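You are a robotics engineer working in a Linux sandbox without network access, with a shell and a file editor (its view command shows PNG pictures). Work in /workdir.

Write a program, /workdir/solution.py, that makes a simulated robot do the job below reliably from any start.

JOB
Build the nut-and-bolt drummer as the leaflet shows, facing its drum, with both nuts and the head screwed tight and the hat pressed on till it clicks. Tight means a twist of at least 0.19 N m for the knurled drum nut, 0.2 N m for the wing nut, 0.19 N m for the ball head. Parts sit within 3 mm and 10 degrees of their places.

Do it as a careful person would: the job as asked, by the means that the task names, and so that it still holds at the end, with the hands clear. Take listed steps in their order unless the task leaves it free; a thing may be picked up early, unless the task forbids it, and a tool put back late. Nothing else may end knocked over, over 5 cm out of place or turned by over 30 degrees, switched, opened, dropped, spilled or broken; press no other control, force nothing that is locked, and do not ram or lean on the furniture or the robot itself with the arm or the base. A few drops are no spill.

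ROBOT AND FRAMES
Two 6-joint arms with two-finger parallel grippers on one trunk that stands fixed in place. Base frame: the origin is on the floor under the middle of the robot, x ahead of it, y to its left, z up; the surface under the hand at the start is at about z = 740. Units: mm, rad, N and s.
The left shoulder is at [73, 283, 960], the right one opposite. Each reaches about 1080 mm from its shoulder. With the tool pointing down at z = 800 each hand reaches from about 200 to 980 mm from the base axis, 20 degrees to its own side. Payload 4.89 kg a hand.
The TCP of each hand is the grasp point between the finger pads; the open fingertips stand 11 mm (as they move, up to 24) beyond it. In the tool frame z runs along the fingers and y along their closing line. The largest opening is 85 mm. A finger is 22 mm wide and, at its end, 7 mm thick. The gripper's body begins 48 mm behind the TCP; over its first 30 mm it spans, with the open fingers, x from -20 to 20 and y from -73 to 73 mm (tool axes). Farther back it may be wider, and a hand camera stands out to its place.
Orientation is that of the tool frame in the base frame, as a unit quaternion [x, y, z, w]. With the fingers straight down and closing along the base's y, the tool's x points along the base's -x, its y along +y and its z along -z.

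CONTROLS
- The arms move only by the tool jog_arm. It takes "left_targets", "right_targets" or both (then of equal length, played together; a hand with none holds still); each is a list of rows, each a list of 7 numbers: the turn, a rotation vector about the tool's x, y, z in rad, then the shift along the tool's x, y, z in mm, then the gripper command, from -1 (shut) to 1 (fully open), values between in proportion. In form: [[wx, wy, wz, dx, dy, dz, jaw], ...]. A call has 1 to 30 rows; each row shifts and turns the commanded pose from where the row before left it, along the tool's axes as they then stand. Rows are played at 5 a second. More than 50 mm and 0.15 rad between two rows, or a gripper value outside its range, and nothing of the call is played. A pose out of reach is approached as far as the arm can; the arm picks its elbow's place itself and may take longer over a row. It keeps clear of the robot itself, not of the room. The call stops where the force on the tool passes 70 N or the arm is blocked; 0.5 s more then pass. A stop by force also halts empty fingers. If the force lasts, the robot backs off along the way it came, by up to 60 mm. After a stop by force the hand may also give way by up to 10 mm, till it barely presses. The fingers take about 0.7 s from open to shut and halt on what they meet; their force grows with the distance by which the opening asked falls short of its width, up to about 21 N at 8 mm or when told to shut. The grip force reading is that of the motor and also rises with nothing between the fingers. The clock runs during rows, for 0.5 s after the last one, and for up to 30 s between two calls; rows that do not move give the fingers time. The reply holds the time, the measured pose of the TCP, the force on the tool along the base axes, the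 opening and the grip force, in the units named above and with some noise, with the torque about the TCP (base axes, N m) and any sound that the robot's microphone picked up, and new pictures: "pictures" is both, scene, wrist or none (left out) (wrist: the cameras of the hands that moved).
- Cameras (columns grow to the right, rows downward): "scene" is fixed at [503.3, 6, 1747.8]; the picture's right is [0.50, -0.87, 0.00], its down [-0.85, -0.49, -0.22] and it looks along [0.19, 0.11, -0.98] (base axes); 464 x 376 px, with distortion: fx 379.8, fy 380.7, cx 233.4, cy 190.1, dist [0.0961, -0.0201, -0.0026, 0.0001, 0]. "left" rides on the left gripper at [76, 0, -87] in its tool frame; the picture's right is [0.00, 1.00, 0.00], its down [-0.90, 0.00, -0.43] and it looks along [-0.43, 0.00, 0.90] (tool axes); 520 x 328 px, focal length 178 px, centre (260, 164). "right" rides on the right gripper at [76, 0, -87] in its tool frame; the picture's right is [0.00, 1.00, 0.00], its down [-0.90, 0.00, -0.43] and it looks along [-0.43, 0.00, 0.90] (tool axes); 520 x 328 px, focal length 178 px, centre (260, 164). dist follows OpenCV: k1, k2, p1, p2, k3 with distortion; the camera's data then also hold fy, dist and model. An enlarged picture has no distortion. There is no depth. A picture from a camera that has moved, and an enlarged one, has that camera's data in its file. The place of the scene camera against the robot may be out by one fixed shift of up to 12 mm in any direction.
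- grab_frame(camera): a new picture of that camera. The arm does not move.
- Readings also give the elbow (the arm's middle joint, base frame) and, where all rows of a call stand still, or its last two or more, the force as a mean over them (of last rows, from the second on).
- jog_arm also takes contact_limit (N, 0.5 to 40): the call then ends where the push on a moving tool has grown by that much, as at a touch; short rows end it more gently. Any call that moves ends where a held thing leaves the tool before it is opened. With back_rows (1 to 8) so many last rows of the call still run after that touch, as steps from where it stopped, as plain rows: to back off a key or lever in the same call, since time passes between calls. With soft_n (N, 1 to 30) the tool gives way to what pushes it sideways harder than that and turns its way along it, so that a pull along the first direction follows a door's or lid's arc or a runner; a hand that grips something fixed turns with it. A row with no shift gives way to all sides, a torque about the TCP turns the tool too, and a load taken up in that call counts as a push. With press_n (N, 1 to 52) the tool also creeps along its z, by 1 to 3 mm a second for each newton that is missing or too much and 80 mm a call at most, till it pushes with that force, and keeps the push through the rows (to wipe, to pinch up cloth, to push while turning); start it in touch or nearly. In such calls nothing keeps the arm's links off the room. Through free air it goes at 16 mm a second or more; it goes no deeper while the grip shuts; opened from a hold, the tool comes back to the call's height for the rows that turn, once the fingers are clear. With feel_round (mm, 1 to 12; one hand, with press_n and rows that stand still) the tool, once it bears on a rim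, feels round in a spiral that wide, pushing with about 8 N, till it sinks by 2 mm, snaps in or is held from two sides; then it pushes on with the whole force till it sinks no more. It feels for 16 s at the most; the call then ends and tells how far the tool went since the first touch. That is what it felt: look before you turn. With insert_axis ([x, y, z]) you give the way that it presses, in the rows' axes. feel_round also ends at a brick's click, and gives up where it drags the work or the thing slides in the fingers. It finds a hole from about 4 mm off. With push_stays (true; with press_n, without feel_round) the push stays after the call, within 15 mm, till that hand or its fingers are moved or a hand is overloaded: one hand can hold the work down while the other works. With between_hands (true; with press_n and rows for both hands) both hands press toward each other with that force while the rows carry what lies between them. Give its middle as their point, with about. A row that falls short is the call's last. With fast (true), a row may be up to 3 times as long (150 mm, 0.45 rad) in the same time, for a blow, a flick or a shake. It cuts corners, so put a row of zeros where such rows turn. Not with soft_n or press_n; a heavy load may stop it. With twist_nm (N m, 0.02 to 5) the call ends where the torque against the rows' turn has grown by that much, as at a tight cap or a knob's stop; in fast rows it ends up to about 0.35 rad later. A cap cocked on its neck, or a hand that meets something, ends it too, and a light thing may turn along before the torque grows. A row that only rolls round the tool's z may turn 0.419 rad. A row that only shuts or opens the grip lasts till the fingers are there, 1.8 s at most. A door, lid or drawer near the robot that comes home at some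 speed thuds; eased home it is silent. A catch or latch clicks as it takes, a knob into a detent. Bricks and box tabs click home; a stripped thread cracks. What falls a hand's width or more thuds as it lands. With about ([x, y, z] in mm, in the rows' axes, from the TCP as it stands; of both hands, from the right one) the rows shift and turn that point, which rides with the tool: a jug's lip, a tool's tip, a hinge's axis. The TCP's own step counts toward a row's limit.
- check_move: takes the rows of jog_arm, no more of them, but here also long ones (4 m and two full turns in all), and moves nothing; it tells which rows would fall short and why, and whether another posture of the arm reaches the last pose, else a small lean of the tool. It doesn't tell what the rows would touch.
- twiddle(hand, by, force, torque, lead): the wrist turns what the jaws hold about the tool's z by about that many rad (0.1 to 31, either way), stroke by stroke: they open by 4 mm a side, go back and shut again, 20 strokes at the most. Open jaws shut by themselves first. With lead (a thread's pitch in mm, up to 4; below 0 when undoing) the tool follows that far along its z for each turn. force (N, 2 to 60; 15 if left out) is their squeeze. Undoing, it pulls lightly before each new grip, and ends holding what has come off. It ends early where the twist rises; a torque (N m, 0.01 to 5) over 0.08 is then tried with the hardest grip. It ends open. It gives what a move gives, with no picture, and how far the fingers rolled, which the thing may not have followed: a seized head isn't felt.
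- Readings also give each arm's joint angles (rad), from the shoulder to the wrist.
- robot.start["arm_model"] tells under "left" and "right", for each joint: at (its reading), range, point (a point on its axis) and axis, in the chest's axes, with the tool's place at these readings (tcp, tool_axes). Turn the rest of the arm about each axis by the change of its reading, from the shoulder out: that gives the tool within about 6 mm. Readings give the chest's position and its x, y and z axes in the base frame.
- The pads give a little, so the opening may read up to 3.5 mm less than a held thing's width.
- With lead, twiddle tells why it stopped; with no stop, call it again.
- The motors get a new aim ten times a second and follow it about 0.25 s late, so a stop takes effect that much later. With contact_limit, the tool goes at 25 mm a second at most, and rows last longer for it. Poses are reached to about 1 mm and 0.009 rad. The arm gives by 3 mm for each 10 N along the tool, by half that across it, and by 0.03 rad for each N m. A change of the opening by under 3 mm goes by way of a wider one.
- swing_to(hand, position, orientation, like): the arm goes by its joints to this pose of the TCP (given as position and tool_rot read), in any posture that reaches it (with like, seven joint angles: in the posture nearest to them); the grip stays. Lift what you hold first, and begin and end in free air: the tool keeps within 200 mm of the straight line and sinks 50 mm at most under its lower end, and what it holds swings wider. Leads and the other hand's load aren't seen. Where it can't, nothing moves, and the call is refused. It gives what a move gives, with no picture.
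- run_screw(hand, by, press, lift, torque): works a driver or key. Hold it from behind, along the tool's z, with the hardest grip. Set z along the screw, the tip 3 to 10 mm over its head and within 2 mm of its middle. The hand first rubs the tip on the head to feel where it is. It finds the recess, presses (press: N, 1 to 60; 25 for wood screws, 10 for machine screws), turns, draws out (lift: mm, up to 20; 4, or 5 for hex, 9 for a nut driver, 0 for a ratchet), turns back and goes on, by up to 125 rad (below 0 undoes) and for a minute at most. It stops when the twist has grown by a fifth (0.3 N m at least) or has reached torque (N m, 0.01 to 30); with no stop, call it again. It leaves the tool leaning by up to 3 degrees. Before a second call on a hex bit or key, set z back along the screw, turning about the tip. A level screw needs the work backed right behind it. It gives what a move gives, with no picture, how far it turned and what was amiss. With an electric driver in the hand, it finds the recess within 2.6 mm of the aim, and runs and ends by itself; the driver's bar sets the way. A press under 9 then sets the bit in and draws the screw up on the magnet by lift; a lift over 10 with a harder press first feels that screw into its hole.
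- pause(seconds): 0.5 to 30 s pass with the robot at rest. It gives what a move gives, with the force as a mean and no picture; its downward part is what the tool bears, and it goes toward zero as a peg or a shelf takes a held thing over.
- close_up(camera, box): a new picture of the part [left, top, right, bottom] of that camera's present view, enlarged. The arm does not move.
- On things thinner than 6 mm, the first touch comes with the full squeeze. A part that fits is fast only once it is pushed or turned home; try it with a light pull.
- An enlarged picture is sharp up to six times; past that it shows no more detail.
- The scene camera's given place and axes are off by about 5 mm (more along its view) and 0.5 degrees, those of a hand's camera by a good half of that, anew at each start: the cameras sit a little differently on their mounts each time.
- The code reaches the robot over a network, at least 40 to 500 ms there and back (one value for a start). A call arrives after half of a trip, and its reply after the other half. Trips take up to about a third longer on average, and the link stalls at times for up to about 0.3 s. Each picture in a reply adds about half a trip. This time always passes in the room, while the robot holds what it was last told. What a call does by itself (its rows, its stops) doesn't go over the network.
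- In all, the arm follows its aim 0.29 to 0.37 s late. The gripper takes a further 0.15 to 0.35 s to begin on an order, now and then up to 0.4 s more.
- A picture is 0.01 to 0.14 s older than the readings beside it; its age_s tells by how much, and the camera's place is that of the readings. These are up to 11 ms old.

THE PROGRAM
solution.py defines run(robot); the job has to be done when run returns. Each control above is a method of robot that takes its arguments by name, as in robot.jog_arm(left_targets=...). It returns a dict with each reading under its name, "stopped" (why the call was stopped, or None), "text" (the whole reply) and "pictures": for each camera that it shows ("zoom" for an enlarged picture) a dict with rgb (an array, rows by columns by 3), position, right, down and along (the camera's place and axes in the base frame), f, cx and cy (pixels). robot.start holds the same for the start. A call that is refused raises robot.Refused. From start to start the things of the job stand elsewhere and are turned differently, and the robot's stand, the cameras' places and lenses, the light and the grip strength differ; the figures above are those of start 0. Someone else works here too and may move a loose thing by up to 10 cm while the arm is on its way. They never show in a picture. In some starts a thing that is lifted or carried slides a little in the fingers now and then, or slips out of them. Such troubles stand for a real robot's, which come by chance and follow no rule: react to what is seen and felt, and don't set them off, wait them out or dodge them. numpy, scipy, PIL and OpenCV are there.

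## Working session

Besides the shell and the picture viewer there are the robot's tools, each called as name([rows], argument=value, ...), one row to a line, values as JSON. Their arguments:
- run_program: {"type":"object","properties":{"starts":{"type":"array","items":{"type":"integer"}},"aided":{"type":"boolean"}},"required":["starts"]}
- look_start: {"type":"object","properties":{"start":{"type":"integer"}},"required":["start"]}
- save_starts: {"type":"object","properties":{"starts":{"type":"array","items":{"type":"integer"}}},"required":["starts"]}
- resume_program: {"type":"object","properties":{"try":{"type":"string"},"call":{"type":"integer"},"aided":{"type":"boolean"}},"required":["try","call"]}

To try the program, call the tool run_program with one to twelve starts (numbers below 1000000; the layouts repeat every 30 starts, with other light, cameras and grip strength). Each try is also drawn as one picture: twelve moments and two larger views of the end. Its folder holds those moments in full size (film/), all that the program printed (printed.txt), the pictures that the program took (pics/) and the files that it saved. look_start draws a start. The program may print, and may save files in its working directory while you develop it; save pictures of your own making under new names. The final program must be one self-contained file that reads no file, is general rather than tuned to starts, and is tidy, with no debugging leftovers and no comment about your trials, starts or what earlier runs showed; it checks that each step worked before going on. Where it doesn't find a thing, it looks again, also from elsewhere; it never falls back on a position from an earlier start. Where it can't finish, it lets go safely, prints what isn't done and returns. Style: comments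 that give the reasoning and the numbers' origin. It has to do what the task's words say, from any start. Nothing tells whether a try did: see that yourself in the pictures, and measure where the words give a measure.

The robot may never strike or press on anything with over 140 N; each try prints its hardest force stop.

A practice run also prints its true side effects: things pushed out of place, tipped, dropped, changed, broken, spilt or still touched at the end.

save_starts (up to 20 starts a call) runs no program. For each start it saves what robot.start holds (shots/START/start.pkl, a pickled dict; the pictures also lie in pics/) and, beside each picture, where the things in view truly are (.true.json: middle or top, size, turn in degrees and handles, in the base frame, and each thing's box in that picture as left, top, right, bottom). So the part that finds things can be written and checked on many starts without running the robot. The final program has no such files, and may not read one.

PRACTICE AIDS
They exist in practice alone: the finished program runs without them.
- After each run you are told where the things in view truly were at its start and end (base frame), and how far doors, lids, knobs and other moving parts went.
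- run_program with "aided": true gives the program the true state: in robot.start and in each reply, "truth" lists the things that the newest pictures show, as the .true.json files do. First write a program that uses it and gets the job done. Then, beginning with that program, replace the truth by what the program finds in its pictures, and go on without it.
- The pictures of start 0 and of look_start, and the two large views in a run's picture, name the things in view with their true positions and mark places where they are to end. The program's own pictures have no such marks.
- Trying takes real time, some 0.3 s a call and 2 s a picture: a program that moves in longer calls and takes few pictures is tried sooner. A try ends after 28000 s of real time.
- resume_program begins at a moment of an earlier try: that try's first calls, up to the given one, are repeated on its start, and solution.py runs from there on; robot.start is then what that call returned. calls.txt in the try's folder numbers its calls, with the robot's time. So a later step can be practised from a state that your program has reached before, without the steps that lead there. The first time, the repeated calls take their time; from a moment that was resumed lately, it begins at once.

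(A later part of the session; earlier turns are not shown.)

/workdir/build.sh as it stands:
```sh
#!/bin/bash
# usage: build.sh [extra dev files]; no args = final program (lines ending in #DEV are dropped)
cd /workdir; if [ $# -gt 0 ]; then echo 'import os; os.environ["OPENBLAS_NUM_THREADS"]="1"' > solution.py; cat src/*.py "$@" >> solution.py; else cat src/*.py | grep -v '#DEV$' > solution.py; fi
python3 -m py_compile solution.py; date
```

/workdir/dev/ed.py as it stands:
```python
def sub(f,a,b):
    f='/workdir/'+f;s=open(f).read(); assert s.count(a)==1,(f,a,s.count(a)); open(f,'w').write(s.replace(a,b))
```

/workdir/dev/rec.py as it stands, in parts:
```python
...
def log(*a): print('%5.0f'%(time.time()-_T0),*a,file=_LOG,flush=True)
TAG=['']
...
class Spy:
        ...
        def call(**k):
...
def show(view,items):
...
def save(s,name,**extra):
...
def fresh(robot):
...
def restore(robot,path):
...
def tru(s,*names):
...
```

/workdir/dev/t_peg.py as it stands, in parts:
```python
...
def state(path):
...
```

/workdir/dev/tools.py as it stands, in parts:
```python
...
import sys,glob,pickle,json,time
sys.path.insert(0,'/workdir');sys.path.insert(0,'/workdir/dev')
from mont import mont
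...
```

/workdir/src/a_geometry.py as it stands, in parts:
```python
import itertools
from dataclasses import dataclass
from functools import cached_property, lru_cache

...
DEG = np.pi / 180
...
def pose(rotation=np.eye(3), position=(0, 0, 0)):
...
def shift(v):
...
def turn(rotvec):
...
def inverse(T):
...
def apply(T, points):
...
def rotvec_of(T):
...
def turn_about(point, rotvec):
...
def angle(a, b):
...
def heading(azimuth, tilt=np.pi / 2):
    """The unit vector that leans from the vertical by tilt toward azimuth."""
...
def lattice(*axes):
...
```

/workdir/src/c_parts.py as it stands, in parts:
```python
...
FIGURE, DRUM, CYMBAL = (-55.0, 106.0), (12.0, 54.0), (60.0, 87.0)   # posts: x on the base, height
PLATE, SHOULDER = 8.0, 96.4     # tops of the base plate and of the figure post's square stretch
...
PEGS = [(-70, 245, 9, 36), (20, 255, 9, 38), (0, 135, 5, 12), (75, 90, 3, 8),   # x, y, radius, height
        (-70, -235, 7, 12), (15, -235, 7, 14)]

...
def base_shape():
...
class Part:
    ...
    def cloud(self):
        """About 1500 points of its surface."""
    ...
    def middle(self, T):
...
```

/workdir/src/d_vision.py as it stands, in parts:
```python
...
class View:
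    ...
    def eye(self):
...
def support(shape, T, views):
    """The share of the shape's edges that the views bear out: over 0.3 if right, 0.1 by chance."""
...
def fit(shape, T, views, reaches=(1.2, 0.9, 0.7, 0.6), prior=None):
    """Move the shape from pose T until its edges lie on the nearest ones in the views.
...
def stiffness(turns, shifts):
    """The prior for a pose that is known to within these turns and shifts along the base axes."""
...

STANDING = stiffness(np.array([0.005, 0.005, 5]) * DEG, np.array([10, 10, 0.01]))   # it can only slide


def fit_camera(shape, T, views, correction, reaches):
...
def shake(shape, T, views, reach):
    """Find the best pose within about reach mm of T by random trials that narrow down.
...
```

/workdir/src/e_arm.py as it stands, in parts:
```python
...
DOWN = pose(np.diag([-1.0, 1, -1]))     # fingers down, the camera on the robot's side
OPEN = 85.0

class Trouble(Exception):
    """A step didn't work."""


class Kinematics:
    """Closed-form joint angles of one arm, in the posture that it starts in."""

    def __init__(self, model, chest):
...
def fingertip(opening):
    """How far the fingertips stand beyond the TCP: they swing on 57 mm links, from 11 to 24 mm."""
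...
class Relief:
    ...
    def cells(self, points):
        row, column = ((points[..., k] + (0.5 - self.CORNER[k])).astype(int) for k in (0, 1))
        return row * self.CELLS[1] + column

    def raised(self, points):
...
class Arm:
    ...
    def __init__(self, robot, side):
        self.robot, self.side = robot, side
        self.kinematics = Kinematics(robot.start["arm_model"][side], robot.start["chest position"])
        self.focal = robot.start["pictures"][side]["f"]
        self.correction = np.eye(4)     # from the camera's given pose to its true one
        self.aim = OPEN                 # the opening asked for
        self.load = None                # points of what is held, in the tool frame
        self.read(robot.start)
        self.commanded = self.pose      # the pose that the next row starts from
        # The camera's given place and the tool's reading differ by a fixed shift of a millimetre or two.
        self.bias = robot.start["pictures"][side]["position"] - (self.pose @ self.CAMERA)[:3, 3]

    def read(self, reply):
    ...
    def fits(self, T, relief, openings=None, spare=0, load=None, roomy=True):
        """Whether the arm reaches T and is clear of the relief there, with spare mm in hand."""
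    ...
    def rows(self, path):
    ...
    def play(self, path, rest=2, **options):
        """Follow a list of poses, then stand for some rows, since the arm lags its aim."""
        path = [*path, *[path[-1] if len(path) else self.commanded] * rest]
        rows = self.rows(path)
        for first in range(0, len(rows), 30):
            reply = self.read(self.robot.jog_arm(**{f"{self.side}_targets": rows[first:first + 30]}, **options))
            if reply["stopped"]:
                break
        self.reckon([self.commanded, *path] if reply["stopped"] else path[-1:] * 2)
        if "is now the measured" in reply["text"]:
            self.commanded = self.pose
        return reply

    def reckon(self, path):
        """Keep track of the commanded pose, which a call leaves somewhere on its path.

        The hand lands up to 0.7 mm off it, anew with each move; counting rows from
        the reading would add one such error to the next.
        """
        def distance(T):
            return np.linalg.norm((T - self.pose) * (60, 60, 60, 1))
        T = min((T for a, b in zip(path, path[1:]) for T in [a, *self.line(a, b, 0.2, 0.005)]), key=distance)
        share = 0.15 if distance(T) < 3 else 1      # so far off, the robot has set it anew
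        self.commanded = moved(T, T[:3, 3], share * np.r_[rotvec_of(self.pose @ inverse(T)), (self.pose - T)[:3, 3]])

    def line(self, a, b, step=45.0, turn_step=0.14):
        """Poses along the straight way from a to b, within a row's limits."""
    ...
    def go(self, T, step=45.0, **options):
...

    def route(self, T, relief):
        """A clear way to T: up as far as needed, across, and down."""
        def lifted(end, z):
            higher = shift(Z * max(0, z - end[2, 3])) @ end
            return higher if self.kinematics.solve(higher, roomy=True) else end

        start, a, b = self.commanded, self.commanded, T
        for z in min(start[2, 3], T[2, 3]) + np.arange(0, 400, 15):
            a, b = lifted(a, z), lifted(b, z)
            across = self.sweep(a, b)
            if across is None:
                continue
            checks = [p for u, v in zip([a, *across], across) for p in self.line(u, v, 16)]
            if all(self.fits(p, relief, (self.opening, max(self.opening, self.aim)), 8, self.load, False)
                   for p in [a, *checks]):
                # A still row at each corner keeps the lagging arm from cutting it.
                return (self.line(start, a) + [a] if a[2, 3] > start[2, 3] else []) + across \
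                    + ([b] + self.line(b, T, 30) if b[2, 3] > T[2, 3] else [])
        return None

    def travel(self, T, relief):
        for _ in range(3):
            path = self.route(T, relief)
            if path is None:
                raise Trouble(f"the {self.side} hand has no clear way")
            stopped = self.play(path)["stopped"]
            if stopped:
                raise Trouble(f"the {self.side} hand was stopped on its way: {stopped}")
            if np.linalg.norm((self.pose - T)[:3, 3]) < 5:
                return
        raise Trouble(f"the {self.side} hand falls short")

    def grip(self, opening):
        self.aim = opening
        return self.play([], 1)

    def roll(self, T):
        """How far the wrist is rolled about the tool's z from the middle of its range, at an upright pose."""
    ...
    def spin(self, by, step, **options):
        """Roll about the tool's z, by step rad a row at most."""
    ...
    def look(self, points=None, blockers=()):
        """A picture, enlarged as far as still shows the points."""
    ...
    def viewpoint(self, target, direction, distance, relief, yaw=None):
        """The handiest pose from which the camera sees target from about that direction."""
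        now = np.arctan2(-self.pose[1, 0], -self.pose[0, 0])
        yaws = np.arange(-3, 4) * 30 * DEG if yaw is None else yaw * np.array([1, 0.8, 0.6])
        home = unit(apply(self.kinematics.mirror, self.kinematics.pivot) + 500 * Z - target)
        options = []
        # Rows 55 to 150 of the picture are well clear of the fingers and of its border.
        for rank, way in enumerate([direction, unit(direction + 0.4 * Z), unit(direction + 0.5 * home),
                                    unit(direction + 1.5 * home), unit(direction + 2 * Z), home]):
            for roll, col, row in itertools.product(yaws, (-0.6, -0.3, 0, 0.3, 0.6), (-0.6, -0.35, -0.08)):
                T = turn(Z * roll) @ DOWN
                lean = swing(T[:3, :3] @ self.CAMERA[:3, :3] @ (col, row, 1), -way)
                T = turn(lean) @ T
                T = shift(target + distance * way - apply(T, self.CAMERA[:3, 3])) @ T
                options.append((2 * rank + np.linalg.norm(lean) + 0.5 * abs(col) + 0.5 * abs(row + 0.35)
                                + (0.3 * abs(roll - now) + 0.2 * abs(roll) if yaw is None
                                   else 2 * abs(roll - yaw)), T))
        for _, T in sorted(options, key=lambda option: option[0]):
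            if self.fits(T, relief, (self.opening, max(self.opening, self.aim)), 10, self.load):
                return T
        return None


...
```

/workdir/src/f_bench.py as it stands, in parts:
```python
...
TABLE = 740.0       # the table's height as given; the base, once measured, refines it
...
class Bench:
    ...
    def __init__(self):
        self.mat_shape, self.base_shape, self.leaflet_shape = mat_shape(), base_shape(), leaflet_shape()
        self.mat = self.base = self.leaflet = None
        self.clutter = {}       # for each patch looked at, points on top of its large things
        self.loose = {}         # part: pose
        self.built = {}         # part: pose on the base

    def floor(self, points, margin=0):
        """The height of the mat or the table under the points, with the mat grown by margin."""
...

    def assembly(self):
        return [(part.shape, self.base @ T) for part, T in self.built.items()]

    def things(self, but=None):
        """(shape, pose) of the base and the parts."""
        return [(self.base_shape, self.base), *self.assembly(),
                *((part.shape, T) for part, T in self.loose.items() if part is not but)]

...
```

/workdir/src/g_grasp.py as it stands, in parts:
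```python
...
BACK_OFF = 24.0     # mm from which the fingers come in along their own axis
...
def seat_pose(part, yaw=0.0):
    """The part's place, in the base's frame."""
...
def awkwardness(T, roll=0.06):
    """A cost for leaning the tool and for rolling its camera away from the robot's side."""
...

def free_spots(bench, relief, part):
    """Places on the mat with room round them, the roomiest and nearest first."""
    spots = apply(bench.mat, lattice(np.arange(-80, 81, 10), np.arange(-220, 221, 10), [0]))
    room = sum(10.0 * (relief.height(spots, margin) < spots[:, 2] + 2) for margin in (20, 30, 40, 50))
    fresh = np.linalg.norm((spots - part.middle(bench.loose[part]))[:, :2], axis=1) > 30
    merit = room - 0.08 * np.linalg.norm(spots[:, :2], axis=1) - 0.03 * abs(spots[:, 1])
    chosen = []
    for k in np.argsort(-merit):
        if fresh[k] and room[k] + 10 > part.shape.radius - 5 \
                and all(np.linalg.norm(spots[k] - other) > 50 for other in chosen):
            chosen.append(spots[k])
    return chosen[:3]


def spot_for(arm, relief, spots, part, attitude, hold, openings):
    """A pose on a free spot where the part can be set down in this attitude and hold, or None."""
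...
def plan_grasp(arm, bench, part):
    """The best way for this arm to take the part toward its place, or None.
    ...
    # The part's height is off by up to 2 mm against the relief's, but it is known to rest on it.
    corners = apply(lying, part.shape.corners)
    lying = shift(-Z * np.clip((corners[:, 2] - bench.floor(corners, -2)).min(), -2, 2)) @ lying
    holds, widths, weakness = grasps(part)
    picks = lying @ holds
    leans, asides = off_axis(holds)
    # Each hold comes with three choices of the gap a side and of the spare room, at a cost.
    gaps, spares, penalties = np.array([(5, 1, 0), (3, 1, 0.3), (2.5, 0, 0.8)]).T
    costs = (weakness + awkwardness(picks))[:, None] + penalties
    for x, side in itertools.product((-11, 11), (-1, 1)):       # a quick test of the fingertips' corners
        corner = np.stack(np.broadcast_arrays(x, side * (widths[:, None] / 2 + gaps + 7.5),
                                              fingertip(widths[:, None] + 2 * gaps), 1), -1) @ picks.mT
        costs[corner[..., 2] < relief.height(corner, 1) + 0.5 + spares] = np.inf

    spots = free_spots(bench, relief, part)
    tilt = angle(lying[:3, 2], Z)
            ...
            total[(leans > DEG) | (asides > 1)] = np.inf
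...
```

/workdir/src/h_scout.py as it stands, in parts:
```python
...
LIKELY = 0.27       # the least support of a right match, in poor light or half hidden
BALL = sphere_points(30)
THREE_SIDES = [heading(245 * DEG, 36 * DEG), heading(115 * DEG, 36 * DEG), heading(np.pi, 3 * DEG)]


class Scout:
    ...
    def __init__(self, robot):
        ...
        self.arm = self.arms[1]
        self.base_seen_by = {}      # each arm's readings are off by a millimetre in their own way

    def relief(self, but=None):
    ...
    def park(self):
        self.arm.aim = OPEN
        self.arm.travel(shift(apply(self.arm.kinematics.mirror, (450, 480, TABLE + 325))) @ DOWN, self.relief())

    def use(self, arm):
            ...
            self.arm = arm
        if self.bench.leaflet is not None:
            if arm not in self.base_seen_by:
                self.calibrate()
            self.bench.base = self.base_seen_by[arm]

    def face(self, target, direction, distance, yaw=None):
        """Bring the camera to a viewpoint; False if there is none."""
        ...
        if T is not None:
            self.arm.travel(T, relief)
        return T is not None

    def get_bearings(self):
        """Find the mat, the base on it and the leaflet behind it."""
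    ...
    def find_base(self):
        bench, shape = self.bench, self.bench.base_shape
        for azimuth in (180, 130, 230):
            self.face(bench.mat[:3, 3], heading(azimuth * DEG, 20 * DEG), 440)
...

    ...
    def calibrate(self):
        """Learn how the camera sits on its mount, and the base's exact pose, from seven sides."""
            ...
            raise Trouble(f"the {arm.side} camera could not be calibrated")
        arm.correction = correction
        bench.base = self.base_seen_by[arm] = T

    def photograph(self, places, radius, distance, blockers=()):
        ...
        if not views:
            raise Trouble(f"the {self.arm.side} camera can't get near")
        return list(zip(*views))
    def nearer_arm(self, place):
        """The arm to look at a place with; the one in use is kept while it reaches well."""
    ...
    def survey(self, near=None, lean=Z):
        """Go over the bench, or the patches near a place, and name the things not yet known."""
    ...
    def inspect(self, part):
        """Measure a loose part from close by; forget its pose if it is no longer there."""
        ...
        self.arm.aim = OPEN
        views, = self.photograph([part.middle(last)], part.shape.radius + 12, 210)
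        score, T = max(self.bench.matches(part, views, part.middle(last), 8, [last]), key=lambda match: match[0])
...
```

View /tmp/m.png

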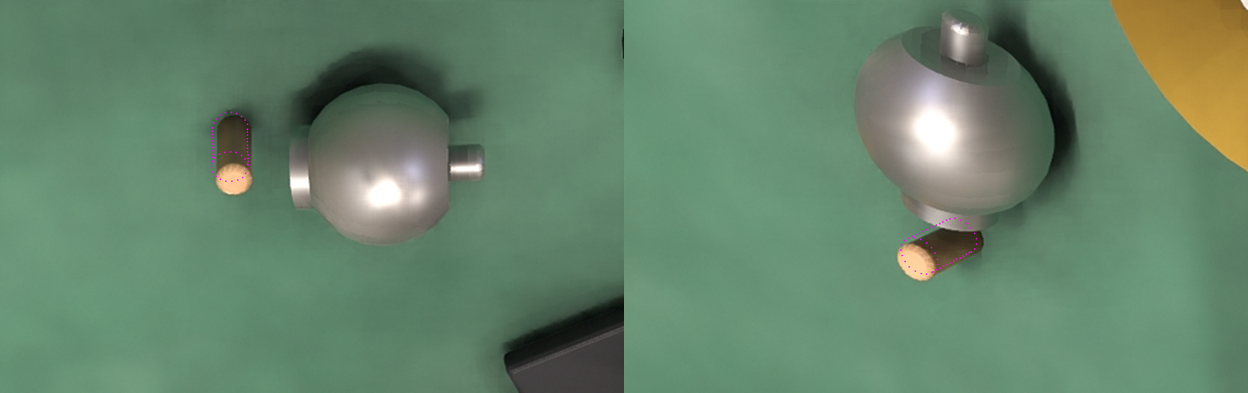

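```bash
cd /workdir && cat > /tmp/e.py <<'E'
import sys;sys.path.insert(0,'/workdir/dev')
from ed import sub
sub('src/c_parts.py',"(-70, -235, 7, 12), (15, -235, 7, 14)]","(10, -150, 3, 15), (-70, -235, 7, 12), (15, -235, 7, 14)]")
sub('src/e_arm.py','''class Trouble(Exception):
    """A step didn't work."""
''','''class Trouble(Exception):
    """The job can't go on."""


class Mishap(Trouble):
    """A step didn't work, but is worth another go after a new look."""
''')
sub('src/e_arm.py','''        rows = self.rows(path)
        for first in range(0, len(rows), 30):
            reply = self.read(self.robot.jog_arm(**{f"{self.side}_targets": rows[first:first + 30]}, **options))
''','''        rows, self.heard = self.rows(path), ""
        for first in range(0, len(rows), 30):
            reply = self.read(self.robot.jog_arm(**{f"{self.side}_targets": rows[first:first + 30]}, **options))
            self.heard += str(reply.get("heard") or "")
''')
sub('src/e_arm.py','''            self.commanded = self.pose
        return reply
''','''            self.commanded = self.pose
        return reply["stopped"]
''')
sub('src/e_arm.py','''        """Follow a list of poses, then stand for some rows, since the arm lags its aim."""''','''        """Follow a list of poses, then stand for some rows, since the arm lags its aim.

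        Returns why the move was stopped, or None.
        """''')
sub('src/e_arm.py','''        self.read(robot.start)
''','''        self.heard = ""                 # the sounds of the last move
        self.read(robot.start)
''')
sub('src/e_arm.py','''    def route(self, T, relief):
        """A clear way to T: up as far as needed, across, and down."""''','''    def route(self, T, relief, opening):
        """A clear way to T in two lists of poses: up as far as needed; then across and down."""''')
sub('src/e_arm.py','''            if all(self.fits(p, relief, (self.opening, max(self.opening, self.aim)), 8, self.load, False)
                   for p in [a, *checks]):
                # A still row at each corner keeps the lagging arm from cutting it.
                return (self.line(start, a) + [a] if a[2, 3] > start[2, 3] else []) + across \\
                    + ([b] + self.line(b, T, 30) if b[2, 3] > T[2, 3] else [])
        return None

    def travel(self, T, relief):
        for _ in range(3):
            path = self.route(T, relief)
            if path is None:
                raise Trouble(f"the {self.side} hand has no clear way")
            stopped = self.play(path)["stopped"]
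            if stopped:
                raise Trouble(f"the {self.side} hand was stopped on its way: {stopped}")
            if np.linalg.norm((self.pose - T)[:3, 3]) < 5:
                return
        raise Trouble(f"the {self.side} hand falls short")

    def grip(self, opening):
        self.aim = opening
        return self.play([], 1)
''','''            if self.fits(a, relief, None, 8, self.load, False) \\
                    and all(self.fits(p, relief, (opening,), 8, self.load, False) for p in [a, *checks]):
                # A still row at each corner keeps the lagging arm from cutting it.
                return (self.line(start, a) + [a] if a[2, 3] > start[2, 3] else [],
                        across + ([b] + self.line(b, T, 30) if b[2, 3] > T[2, 3] else []))
        raise Mishap(f"the {self.side} hand has no clear way")

    def travel(self, T, relief, opening=None):
        """Go to T over everything; the fingers take on a new opening only once they are up in the clear."""
        for _ in range(3):
            rise, rest = self.route(T, relief, opening or self.opening)
            if opening in (None, self.aim):
                stopped = self.play(rise + rest)
            else:
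                stopped = (rise and self.play(rise, 0)) or self.grip(opening) or self.play(rest)
            if stopped:
                raise Mishap(f"the {self.side} hand was {stopped}")
            if np.linalg.norm((self.pose - T)[:3, 3]) < 5:
                return
        raise Mishap(f"the {self.side} hand falls short")

    def grip(self, opening):
        self.aim = opening
        return self.play([], 1)

    def centre(self, T, point, tolerance):
        """Nudge the hand sideways till a point of the tool frame is right over where it would be at T.

        The joints move in steps of 0.1 degrees, so each nudge lands up to 0.7 mm off anew.
        """
        for _ in range(5):
            miss = (apply(self.pose, point) - apply(T, point)) * (1, 1, 0)
            if np.linalg.norm(miss) < tolerance:
                break
            self.go(shift(-0.7 * miss) @ self.commanded, rest=1)
''')
sub('src/e_arm.py',"if self.fits(T, relief, (self.opening, max(self.opening, self.aim)), 10, self.load):","if self.fits(T, relief, (self.opening, OPEN), 10, self.load):")
sub('src/e_arm.py',"        share = 0.15 if distance(T) < 3 else 1      # so far off, the robot has set it anew","        share = np.interp(distance(T), (1, 3), (0.15, 1))   # far off, the robot has set it anew")

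sub('src/g_grasp.py','''def free_spots(bench, relief, part):
    """Places on the mat with room round them, the roomiest and nearest first."""''','''def free_spots(bench, relief, part, lying):
    """Places on the mat with room round them, the roomiest and nearest first."""''')
sub('src/g_grasp.py',"part.middle(bench.loose[part]))[:, :2]","part.middle(lying))[:, :2]")
sub('src/g_grasp.py',"spots = free_spots(bench, relief, part)","spots = free_spots(bench, relief, part, lying)")
sub('src/g_grasp.py','''    costs = (weakness + awkwardness(picks))[:, None] + penalties
''','''    costs = (weakness + awkwardness(picks))[:, None] + penalties
    for T in bench.tried:       # what has failed on this spot is likely to fail again
        costs[(np.linalg.norm((picks - T)[:, :3, 3], axis=1) < 12) & (abs(picks[:, :3, 1] @ T[:3, 1]) > 0.9)] += 0.5
''')
sub('src/f_bench.py','''        self.built = {}         # part: pose on the base
''','''        self.built = {}         # part: pose on the base
        self.tried = []         # tool poses of the grasps so far
''')

sub('src/h_scout.py','''        self.base_seen_by = {}      # each arm's readings are off by a millimetre in their own way
''','''        self.calibrated = set()
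''')
sub('src/h_scout.py','''        self.arm.aim = OPEN
        self.arm.travel(shift(apply(self.arm.kinematics.mirror, (450, 480, TABLE + 325))) @ DOWN, self.relief())''','''        self.arm.travel(shift(apply(self.arm.kinematics.mirror, (450, 480, TABLE + 325))) @ DOWN, self.relief(), OPEN)''')
sub('src/h_scout.py','''        if self.bench.leaflet is not None:
            if arm not in self.base_seen_by:
                self.calibrate()
            self.bench.base = self.base_seen_by[arm]
''','''        if self.bench.leaflet is not None and arm not in self.calibrated:
            self.calibrate()
''')
sub('src/h_scout.py',"            self.arm.travel(T, relief)\n","            self.arm.travel(T, relief, OPEN if self.arm.load is None else None)\n")
sub('src/h_scout.py',"        arm.aim = OPEN\n        for azimuth","        for azimuth")
sub('src/h_scout.py','''        arm.correction = correction
        bench.base = self.base_seen_by[arm] = T
''','''        arm.correction, bench.base = correction, T
        self.calibrated.add(arm)
''')
sub('src/h_scout.py',"                self.arm.aim = OPEN\n","")
sub('src/h_scout.py',"        self.arm.aim = OPEN\n        views, =","        views, =")
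sub('src/h_scout.py','''raise Trouble(f"the {self.arm.side} camera can't get near")''','''raise Mishap(f"the {self.arm.side} camera can't get near")''')
sub('src/h_scout.py','''heading(np.pi, 3 * DEG)]
''','''heading(np.pi, 3 * DEG)]
LOW_SIDES = [heading(215 * DEG, 55 * DEG), heading(145 * DEG, 55 * DEG)]    # these show heights best
''')
open('/workdir/src/h_scout.py','a').write('''
    def look_at(self, part, T):
        return [self.arm.look(part.middle(T) + (part.shape.radius + 8) * BALL, self.bench.things(but=part))]

    def look_at_base(self, part, T):
        """A view of the whole base and a sharper one of the part's post, with the part at T in the way."""
        bench, (x, top) = self.bench, part.post
        blockers = [*bench.assembly(but=part), (part.shape, T)]
        return [self.arm.look(apply(bench.base, points), blockers)
                for points in (1.1 * bench.base_shape.corners, lattice((x - 25, x + 25), (-25, 25), (PLATE, top)))]

    def track_base(self, views):
        """Follow the base, which stands loose and creeps as it is worked on."""
        bench, shape = self.bench, self.bench.base_shape
        for reach in (0, 4, 10):
            T = shake(shape, bench.base, views, reach) if reach else bench.base
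            T = fit(shape, T, views, (2, 1.5, 1, 1), (bench.base, STANDING))
            log('base', views[0].file, reach, round(support(shape, T, views), 2), (T - bench.base)[:2, 3], rotvec_of(T @ inverse(bench.base))[2:] / DEG) #DEV
            if support(shape, T, views) > LIKELY:
                bench.base = T
                return
        self.find_base()
        raise Mishap("the base wasn't where it had stood")

    def find_on_post(self, part):
        """Measure a part that should be on its post, and return how far it is over its seat."""
        bench = self.bench
        guess, close, wide = bench.built[part], [], []
        for side in LOW_SIDES:
            if self.face(part.middle(bench.base @ guess), side, 200):
                close += self.look_at(part, bench.base @ guess)
                wide += self.look_at_base(part, bench.base @ guess)
        self.track_base(wide)
        for view in wide:
            view.blockers[-1] = bench.base_shape, bench.base
        # If it isn't where it was left, it may have stuck anywhere along the post.
        for views, lifts in ((close, (0, 3, -3)), (wide, np.arange(0, part.reach + 3, 3) + part.seat - guess[2, 3])):
            options = [fit(part.shape, shake(part.shape, T, views, 2.5), views, prior=(T, ON_A_POST))
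                       for T in (shift(lift * Z) @ bench.base @ guess for lift in lifts)]
            score, T = max(((support(part.shape, T, views), T) for T in options), key=lambda match: match[0])
            log('on post', views[0].file, round(score, 2), (inverse(bench.base @ seat_pose(part)) @ T)[:3, 3], rotvec_of(inverse(bench.base @ guess) @ T) / DEG) #DEV
            [show(v, [(part.shape, T)]) for v in views]; tru(self, part.name) #DEV
            x, y, z = (inverse(bench.base) @ T)[:3, 3]
            if score > LIKELY and np.hypot(x - part.post[0], y) < 4.5:
                bench.built[part] = inverse(bench.base) @ T
                return z - part.seat
        del bench.built[part]
        raise Mishap("it isn't on its post")
''')
sub('src/d_vision.py','''   # it can only slide
''','''   # it can only slide
ON_A_POST = stiffness(np.array([3, 3, 10]) * DEG, np.array([0.7, 0.7, 3]))
''')
sub('src/f_bench.py','''    def assembly(self):
        return [(part.shape, self.base @ T) for part, T in self.built.items()]''','''    def assembly(self, but=None):
        return [(part.shape, self.base @ T) for part, T in self.built.items() if part is not but]''')
sub('src/f_bench.py',"*self.assembly(),","*self.assembly(but),")
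E
python3 /tmp/e.py
cat > src/i_handle.py <<'E'


# ----------------------------------------------------------------------------
# Taking a part to its post.
# ----------------------------------------------------------------------------

TOUCH = 4.0         # N that count as a touch: well over the force noise of 0.6 N
PUSH = 10.0         # N: twice the drag of a part along its post, and half what moves it in the fingers
PITCH = 1.0         # mm a turn: the posts are M6
ROLL = 2.8          # rad that the wrist rolls either way from the middle of its range of 3.05
SNUG = 0.11         # N m at which a nut no longer runs freely: four times the torque noise


class Handling:
    """One go at a part: it is picked up, and put on its post or set down to be taken anew."""

    def __init__(self, scout, part, plan):
        self.scout, self.arm, self.bench = scout, scout.arm, scout.bench
        self.part, self.plan = part, plan
        self.lying = self.bench.loose[part]
        self.hold = plan.hold
        goal = inverse(self.bench.base) @ plan.goal
        self.yaw, self.end = np.arctan2(goal[1, 0], goal[0, 0]), goal[2, 3] - part.seat

    @property
    def held(self):
        """The pose of the part in the hand."""
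        return self.arm.pose @ inverse(self.hold)

    @property
    def offset(self):
        """Where the part in the hand is, from its seat."""
        return apply(inverse(self.bench.base @ seat_pose(self.part)), self.held[:3, 3])

    def at(self, height):
        """The tool's pose that has the part on its post, so high over its seat."""
        return self.bench.base @ seat_pose(self.part, self.yaw) @ shift(height * Z) @ self.hold

    def perform(self):
        try:
            self.pick()
            if self.plan.final:
                self.mount()
            else:
                self.set_down(self.plan.goal)
        finally:
            self.let_go()

    def check_grip(self):
        # The pads give, so that the opening reads up to 3.5 mm less than the width.
        if not -4.5 < self.arm.opening - self.plan.width < 3:
            raise Mishap(f"the fingers are {self.arm.opening:.0f} mm apart, not {self.plan.width:.0f}")

    def pick(self):
        arm, part, T = self.arm, self.part, self.lying
        self.bench.tried.append(T @ self.hold)
        arm.travel(T @ self.hold @ shift(-BACK_OFF * Z), self.bench.relief(), self.plan.opening)
        # Someone may have moved it while the hand was on its way.
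        views = self.scout.look_at(part, T)
        seen = fit(part.shape, T, views, prior=(T, stiffness(1 * DEG, 0.4)))
        log('last look', views[0].file, round(support(part.shape, seen, views), 2), part.middle(seen) - part.middle(T)) #DEV
        if support(part.shape, seen, views) < FAINT:
            raise Mishap("it no longer lies where it was measured")
        grasp = shift(part.middle(seen) - part.middle(T)) @ T @ self.hold
        if arm.go(grasp, 4, contact_limit=TOUCH) and apply(inverse(grasp), arm.pose[:3, 3])[2] < -2.5:
            raise Mishap("the fingers met something on their way in")
        arm.grip(max(0, self.plan.width - 10))      # 8 mm short gives the full force
        # The pads centre the part between them; the other ways it stays where it lay.
        self.hold = self.hold @ shift(apply(inverse(grasp), arm.pose[:3, 3]) * (1, 0, 1))
        self.check_grip()
        if arm.go(shift(20 * Z) @ arm.commanded, 5, rest=0, contact_limit=PUSH):
            self.check_grip()
            arm.go(grasp, 4, contact_limit=PUSH)
            raise Mishap("it is caught on something")
        self.check_grip()
        arm.load = apply(inverse(self.hold), part.cloud)
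        del self.bench.loose[part]

    def see_held(self):
        """Measure how the part sits in the fingers, where it may slide and swivel between the pads."""
        self.check_grip()
        shape, T = self.part.shape, self.held
        views = self.scout.look_at(self.part, T)
        axes = np.kron(np.eye(2), self.arm.pose[:3, :3])
        prior = (T, axes @ stiffness(np.array([0.3, 1.5, 1]) * DEG, np.array([1, 0.3, 0.5])) @ axes.T)
        starts = T, shake(shape, T, views, 3), shake(shape, shake(shape, T, views, 8), views, 2)
        options = [fit(shape, start, views, prior=prior) for start in starts]
        # The farther a pose is from the last one, the more clearly it has to match better.
        scores = [support(shape, option, views) - 0.03 * k for k, option in enumerate(options)]
        seen = options[np.argmax(scores)]
        log('held', views[0].file, np.round(scores, 2), 'tool shift', (self.part.middle(seen) - self.part.middle(T)) @ self.arm.pose[:3, :3], 'turn', rotvec_of(seen @ inverse(T)) @ self.arm.pose[:3, :3] / DEG) #DEV
        show(views[0], [(shape, seen)]) #DEV
        if max(scores) < FAINT:
            raise Mishap("it has shifted too far in the fingers")
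        self.hold = inverse(seen) @ self.arm.pose
        self.arm.load = apply(inverse(self.hold), self.part.cloud)

    def hover(self, height, tries=0):
        """Line the bore up with the post; after two tries, the aim goes round it in a spiral."""
        self.see_held()
        self.scout.track_base(self.scout.look_at_base(self.part, self.held))
        wanted = shift(0.35 * np.sqrt(max(0, tries - 1)) * heading(2.4 * tries)) @ self.at(height)
        self.arm.go(wanted, 3, rest=1, contact_limit=PUSH)
        self.arm.centre(wanted, apply(inverse(self.hold), self.part.mouth * Z), 0.3)
        log('hover', tries, self.offset, rotvec_of(inverse(self.bench.base @ seat_pose(self.part, self.yaw)) @ self.held) / DEG) #DEV

    def lower(self, height, step, force):
        """Go straight down or up to this height over the seat, unless it takes more than the force."""
        return self.arm.go(shift((height - self.offset[2]) * Z) @ self.arm.commanded, step, rest=1, contact_limit=force)

    def mount(self):
        arm, part, relief = self.arm, self.part, self.bench.relief()
        if part.twist:      # wind the wrist back as far as still leaves the camera on the open side
            self.yaw += arm.roll(self.at(0)) + 1.2
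        arm.travel(self.at(part.reach + 14), relief)
        self.see_held()
        while not arm.fits(self.at(self.end + 1), relief, (self.plan.width, self.plan.opening), roomy=False):
            self.end += 1
            if self.end > part.reach - 4:
                raise Mishap("as it now sits in the fingers, they are in the way")
        arm.go(self.at(part.reach + 3), 4, rest=1, contact_limit=TOUCH)
        if part.twist or part.snaps:
            for tries in range(5):
                self.hover(part.reach + 2, tries)
                if self.catch_thread() if part.twist else self.press():
                    return
                self.lower(part.reach + 3, 3, PUSH)
            raise Mishap("it doesn't catch on its post")
        for gate in (part.reach, SHOULDER - part.seat)[:1 + (part.post == FIGURE)]:
            self.pass_gate(gate)
        # Stopped short, it is on its post all the same, and is pushed home afterwards.
        for _ in range(3):
            if not arm.go(self.at(self.end), 3.5, rest=1, contact_limit=1.8 * PUSH):
                break
            log('slide stopped', self.offset, arm.force) #DEV
            self.hover(self.offset[2] + 1.5)
        log('slid to', self.offset, self.end, arm.force) #DEV

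    def pass_gate(self, gate):
        """Get the bore over the post's tip or its square shoulder, which it meets at this height.

        The play is only 0.4 mm a side there, so it may take some light pecks.
        """
        for tries in range(14):
            self.hover(gate + 2, tries)
            self.lower(max(self.end, gate - 5), 1.5, PUSH)
            log('peck', round(gate, 1), self.offset, self.arm.force) #DEV
            if self.offset[2] < gate - 2.5:
                self.see_held()     # it may only have swivelled in the fingers
                if self.offset[2] < gate - 2.5:
                    return
            self.lower(gate + 2, 3, PUSH)
        self.lower(self.part.reach + 3, 3, PUSH)
        raise Mishap("it won't go down its post")

    def catch_thread(self):
        """Set the part on its thread, give it the first turn and try it with a light pull."""
        arm = self.arm
        self.lower(self.part.reach - 5, 1, TOUCH)
        rest, stroke = self.offset[2], ROLL - arm.roll(arm.pose)
        axis, start = self.held[:3, 3], arm.commanded
        helix = [shift(-Z * a * PITCH / (2 * np.pi)) @ turn_about(axis, -Z * a) @ start
                 for a in np.linspace(0, stroke, int(stroke / 0.13) + 2)]
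        crossed = arm.play(helix, 4, twist_nm=1.5 * SNUG)
        log('first turn', round(rest, 1), crossed, self.offset, arm.force); tru(self.scout, self.part.name) #DEV
        self.check_grip()
        if not crossed:
            weight, low = arm.force[2], arm.commanded
            arm.go(shift(1.5 * Z) @ low, 0.8, rest=4)
            pull = weight - arm.force[2]
            log('pull', pull, self.offset, arm.force); tru(self.scout, self.part.name, 'base') #DEV
            arm.go(low, 0.8, rest=0)
            if pull > 1.5:
                return True
        done = np.argmin([np.linalg.norm(rotvec_of(T @ inverse(arm.pose))) for T in helix])
        arm.play(helix[done::-1])
        return False

    def press(self):
        """Push the part onto its peg, ever harder, till it is heard to click."""
        for force in (15, 25, 38):
            self.lower(-1 - 0.3 * force, 1, force)      # the arm gives by 0.3 mm for each newton
            log('press', force, self.offset, self.arm.force, self.arm.heard) #DEV
            if "snap" in self.arm.heard or "click" in self.arm.heard:
                return True
            self.see_held()
            if self.offset[2] > self.part.reach - 1.5:      # it bears on the peg's rim
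                break
        return False

    def set_down(self, goal):
        arm = self.arm
        arm.travel(shift(20 * Z) @ goal @ self.hold, self.bench.relief())
        with suppress(Mishap):      # however it sits in the fingers, it has to be put down
            self.see_held()
        arm.go(shift(8 * Z) @ goal @ self.hold, 4, rest=0, contact_limit=TOUCH) \
            or arm.go(shift(-6 * Z) @ goal @ self.hold, 1.5, contact_limit=TOUCH)
        log('set down', (self.held - goal)[:3, 3], arm.force) #DEV
        self.bench.loose[self.part], arm.load = self.held, None

    def let_go(self):
        """Empty the hand without dropping the part, and note where the part should be."""
        arm, bench, part = self.arm, self.bench, self.part
        if arm.load is not None:
            in_hand = arm.opening > arm.aim + 3
            over_post = np.hypot(*self.offset[:2]) < 5
            if over_post and (self.offset[2] < part.reach or not in_hand):
                T = inverse(bench.base) @ self.held
                bench.built[part] = seat_pose(part, np.arctan2(T[1, 0], T[0, 0])) \
                    @ shift(Z * min(self.offset[2], part.reach) * bool(part.twist))
            elif in_hand:
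                relief = bench.relief()
                goal = spot_for(arm, relief, free_spots(bench, relief, part, self.lying), part, self.lying,
                                self.plan.hold, (self.plan.width, self.plan.opening))
                self.set_down(self.lying if goal is None else goal)
        if arm.aim != OPEN:
            arm.grip(self.plan.opening)
            arm.load = None
            arm.go(arm.commanded @ shift(-BACK_OFF * Z), 8, rest=0)
E
cat > src/j_build.py <<'E'


# ----------------------------------------------------------------------------
# The job, step by step.
# ----------------------------------------------------------------------------

ATTEMPTS = 12       # goes at one part, those that only turn it over included
SEATED = 1.6        # mm over its seat: half the job's 3 mm, and three times the error of the measurement


class Builder(Scout):

    def __init__(self, robot):
        super().__init__(robot)
        self.to_do = list(self.parts)

    def build(self):
        self.get_bearings()
        self.survey()
        while self.to_do:
            save(self, str(12 - len(self.to_do))); TAG[0] = self.to_do[0].name #DEV
            self.install(self.to_do[0])
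            print(f"{self.to_do.pop(0).name}: in place")

    def install(self, part):
        for _ in range(ATTEMPTS):
            try:
                if part not in self.bench.built:
                    Handling(self, part, self.prepare(part)).perform()
                if part in self.bench.built:
                    return self.finish(part)
            except Mishap as mishap:
                print(f"{part.name}: {mishap}; looking again")
                log('MISHAP', part.name, mishap) #DEV
        raise Trouble(f"the {part.name} could not be put in place")

    def prepare(self, part):
        """Find the part, bring the handier arm to it and plan the grasp."""
        bench, near = self.bench, self.arm.pose[:3, 3]
        for search, lean in enumerate((Z, Z, heading(230 * DEG, 22 * DEG), heading(130 * DEG, 22 * DEG), None)):
            if part in bench.loose:
                near = part.middle(bench.loose[part])
                plans = [(plan.cost + 0.5 * (arm is not self.arm), arm.side, arm)
                         for arm in self.arms if (plan := plan_grasp(arm, bench, part))]
                self.use(min(plans)[2] if plans else self.nearer_arm(near))
                if self.inspect(part):
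                    break
            if lean is None:
                raise Trouble(f"the {part.name} is nowhere to be seen")
            if search == 2:     # it may have been taken for another part
                bench.loose.clear()
            self.survey(None if search else near, lean)
        plan = plan_grasp(self.arm, bench, part)
        if plan is None:
            raise Mishap(f"the {self.arm.side} hand can't get hold of it")
        log('plan', self.arm.side, round(plan.cost, 2), plan.width, plan.opening, 'final', plan.final, 'lean', angle((bench.loose[part] @ plan.hold)[:3, 2], -Z) // DEG, angle((plan.goal @ plan.hold)[:3, 2], -Z) // DEG, 'tip', apply(plan.hold, Z * fingertip(plan.width)), 'goal', plan.goal[:3, 3]) #DEV
        return plan

    def finish(self, part):
        """Bring a part that is on its post home, and see that it sits right."""
        bench, height = self.bench, self.find_on_post(part)
        if part.twist:
            self.screw(part)
            if self.find_on_post(part) > 3:
                raise Trouble(f"the {part.name} has seized short of its seat")
            return
        for force in (PUSH, 2 * PUSH):
            if height > SEATED and not part.snaps:
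                self.push_home(part, force)
                height = self.find_on_post(part)
        T = bench.built[part]
        askew = max(angle(T[:3, 2], Z), angle(T[:3, 0], X) * (len(part.yaws) == 1))
        if height > 2.5 or askew > 9 * DEG:
            bench.loose[part] = bench.base @ bench.built.pop(part)
            raise Mishap(f"it sits {height:.1f} mm high and {askew / DEG:.0f} degrees askew")

    def push_home(self, part, force):
        """Press a part that hangs on its post down, with a fingertip on either side of the post."""
        arm, bench = self.arm, self.bench
        opening = 13 if part.post == FIGURE else 10
        top = part.cloud[np.hypot(*part.cloud[:, :2].T) < opening / 2 + 7, 2].max()
        tips = shift(Z * (top + fingertip(opening))) @ DOWN
        clear = shift(Z * (bench.built[part][2, 3] - part.seat + 5))
        relief = bench.relief()
        for T in sorted((bench.base @ seat_pose(part, k * np.pi / 2) @ tips for k in range(4)), key=awkwardness):
            if arm.fits(clear @ T, relief, (opening,)):
                arm.travel(shift(Z * (part.reach + part.mouth + 12)) @ T, relief, opening)
                arm.go(clear @ T, 5, rest=0, contact_limit=PUSH) or arm.go(shift(-3 * Z) @ T, 1.5, contact_limit=force)
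                log('pushed', (arm.pose - T)[:3, 3], arm.force) #DEV
                return

    def screw(self, part):
        """Run the part down its thread in strokes of the wrist, and tighten it."""
        arm, bench = self.arm, self.bench
        frame, width, length, _ = part.pinches[0]
        # The fingertips reach 8 mm past the line of touch, but stay 2.5 mm over the part's underside.
        hold = frame @ shift(Z * (max(2.5 - frame[2, 3], -length / 2 - 8) + fingertip(width))) @ DOWN
        clear = 2 * np.hypot(*part.cloud[:, :2].T).max() + 8
        seen = bench.built[part]
        height, yaw = seen[2, 3] - part.seat, np.arctan2(seen[1, 0], seen[0, 0])
        home, snug = (bench.base @ seat_pose(part))[:3, 3], False
        for stroke in range(24):    # 7 turns of thread, half a turn a stroke at the least, and some to spare
            nut = bench.base @ bench.built[part]
            # The wing nut can only be taken between its wings, so every half turn.
            back = (arm.roll(bench.base @ seat_pose(part, yaw) @ hold) + ROLL) % (2 * np.pi)
            hold = hold @ turn(-Z * (back // np.pi * np.pi if part.fold else back))
            grasp = seat_pose(part, yaw) @ shift(Z * max(0, height)) @ hold
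            if stroke:
                arm.spin(arm.roll(bench.base @ grasp) - arm.roll(arm.commanded), 0.41)
            else:
                arm.travel(shift(BACK_OFF * Z) @ bench.base @ grasp, bench.relief(), clear)
            self.track_base(self.look_at_base(part, nut))
            # Each grip draws the loose base along a little; aiming toward where it stood keeps it there.
            astray = (bench.base @ seat_pose(part))[:3, 3] - home
            if arm.go(shift(-astray.clip(-0.6, 0.6)) @ bench.base @ grasp, 4, rest=0, contact_limit=PUSH):
                raise Mishap("the fingers met something on their way in")
            arm.grip(0 if snug else width - 5)
            if not -4.5 < arm.opening - width < 4:
                arm.grip(clear)
                raise Mishap("the fingers don't find it on its post")
            # The stop comes 0.3 s late, so the strokes get slower toward the seat. The twist
            # asked for is 0.1 N m over the job's, which covers the noise of the reading.
            start = arm.roll(arm.pose)
            left = height * 2 * np.pi / PITCH - (ROLL - start)
            stopped = arm.spin(1.2 if snug else ROLL - start, 0.04 if snug else 0.41 if left > 6 else 0.2, rest=0,
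                               twist_nm=part.twist + 0.1 if snug else SNUG)
            turned = arm.roll(arm.pose) - start
            height, yaw = height - turned * PITCH / (2 * np.pi), yaw - turned
            bench.built[part] = seat_pose(part, yaw) @ shift(Z * max(0, height))
            log('stroke', round(turned, 2), round(height, 2), bool(stopped), arm.torque, astray[:2]) #DEV
            arm.grip(clear)
            # It is tight once a fresh grip meets the full twist almost at once.
            if snug and stopped and turned < 0.12:
                return
            snug = bool(stopped)
        raise Trouble(f"the {part.name} doesn't get tight")


def run(robot):
    builder = Builder(robot)
    try:
        builder.build()
        print("The drummer is built.")
    except (Trouble, robot.Refused) as trouble:
        print(f"Stopped: {trouble}. Not done: {', '.join(part.name for part in builder.to_do)}.")
    try:
        builder.park()
    except (Trouble, robot.Refused) as trouble:
        print(f"The hand could not be taken away: {trouble}.")
E
rm src/i_build.py
python3 - <<'E'
import sys;sys.path.insert(0,'/workdir/dev')
from ed import sub
sub('src/a_geometry.py',"import itertools\n","import itertools\nfrom contextlib import suppress\n")
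sub('src/h_scout.py',"BALL = sphere","FAINT = 0.2         # the same from one side, between the fingers\nBALL = sphere")
sub('dev/rec.py',"            return r\n        return call","""            with open('rows.pkl','ab') as F: pickle.dump((s.n,side,k,g('position'),g('tool_rot'),r['stopped'],' '.join(extra)),F)
            return r
        return call""")
E
cat > dev/x2.py <<'E'
def run(robot):
    s=fresh(robot)
    try: s.build();print('BUILT');log('BUILT')
    except Exception: log(traceback.format_exc());print('FAILED')
    save(s,'end');s.park()
E
cat > dev/x3.py <<'E'
def run(robot):
    s,_=restore(robot,'014_start7/state_7');s.to_do=s.parts[7:];s.calibrated=set(s.base_seen_by)
    s.get_bearings=s.survey0=lambda:None
    try:
        for p in s.parts[7:]: TAG[0]=p.name;s.install(p)
    except Exception: log(traceback.format_exc());print('FAILED')
    s.park()
E
./build.sh dev/rec.py dev/x2.py; python3 -m pyflakes solution.py 2>&1 | head; grep -n '"stopped"\|\["text"\]' src/*.py
```

```text
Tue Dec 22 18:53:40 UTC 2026
python3.13: No module named pyflakes
src/e_arm.py:210:            if reply["stopped"]:
src/e_arm.py:212:        self.reckon([self.commanded, *path] if reply["stopped"] else path[-1:] * 2)
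src/e_arm.py:213:        if "is now the measured" in reply["text"]:
src/e_arm.py:215:        return reply["stopped"]
```

```bash
cd /workdir && python3 - <<'E'
import sys;sys.path.insert(0,'/workdir/dev')
from ed import sub
sub('src/h_scout.py','''        self.find_base()
        raise Mishap(''','''        self.find_base()
        self.calibrate()
        raise Mishap(''')
sub('src/h_scout.py','''        self.track_base(wide)
''','''        if not close:
            raise Mishap(f"the {self.arm.side} camera can't get near")
        self.track_base(wide)
''')
E
./build.sh dev/rec.py dev/x2.py
```

```text
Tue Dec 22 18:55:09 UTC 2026
```

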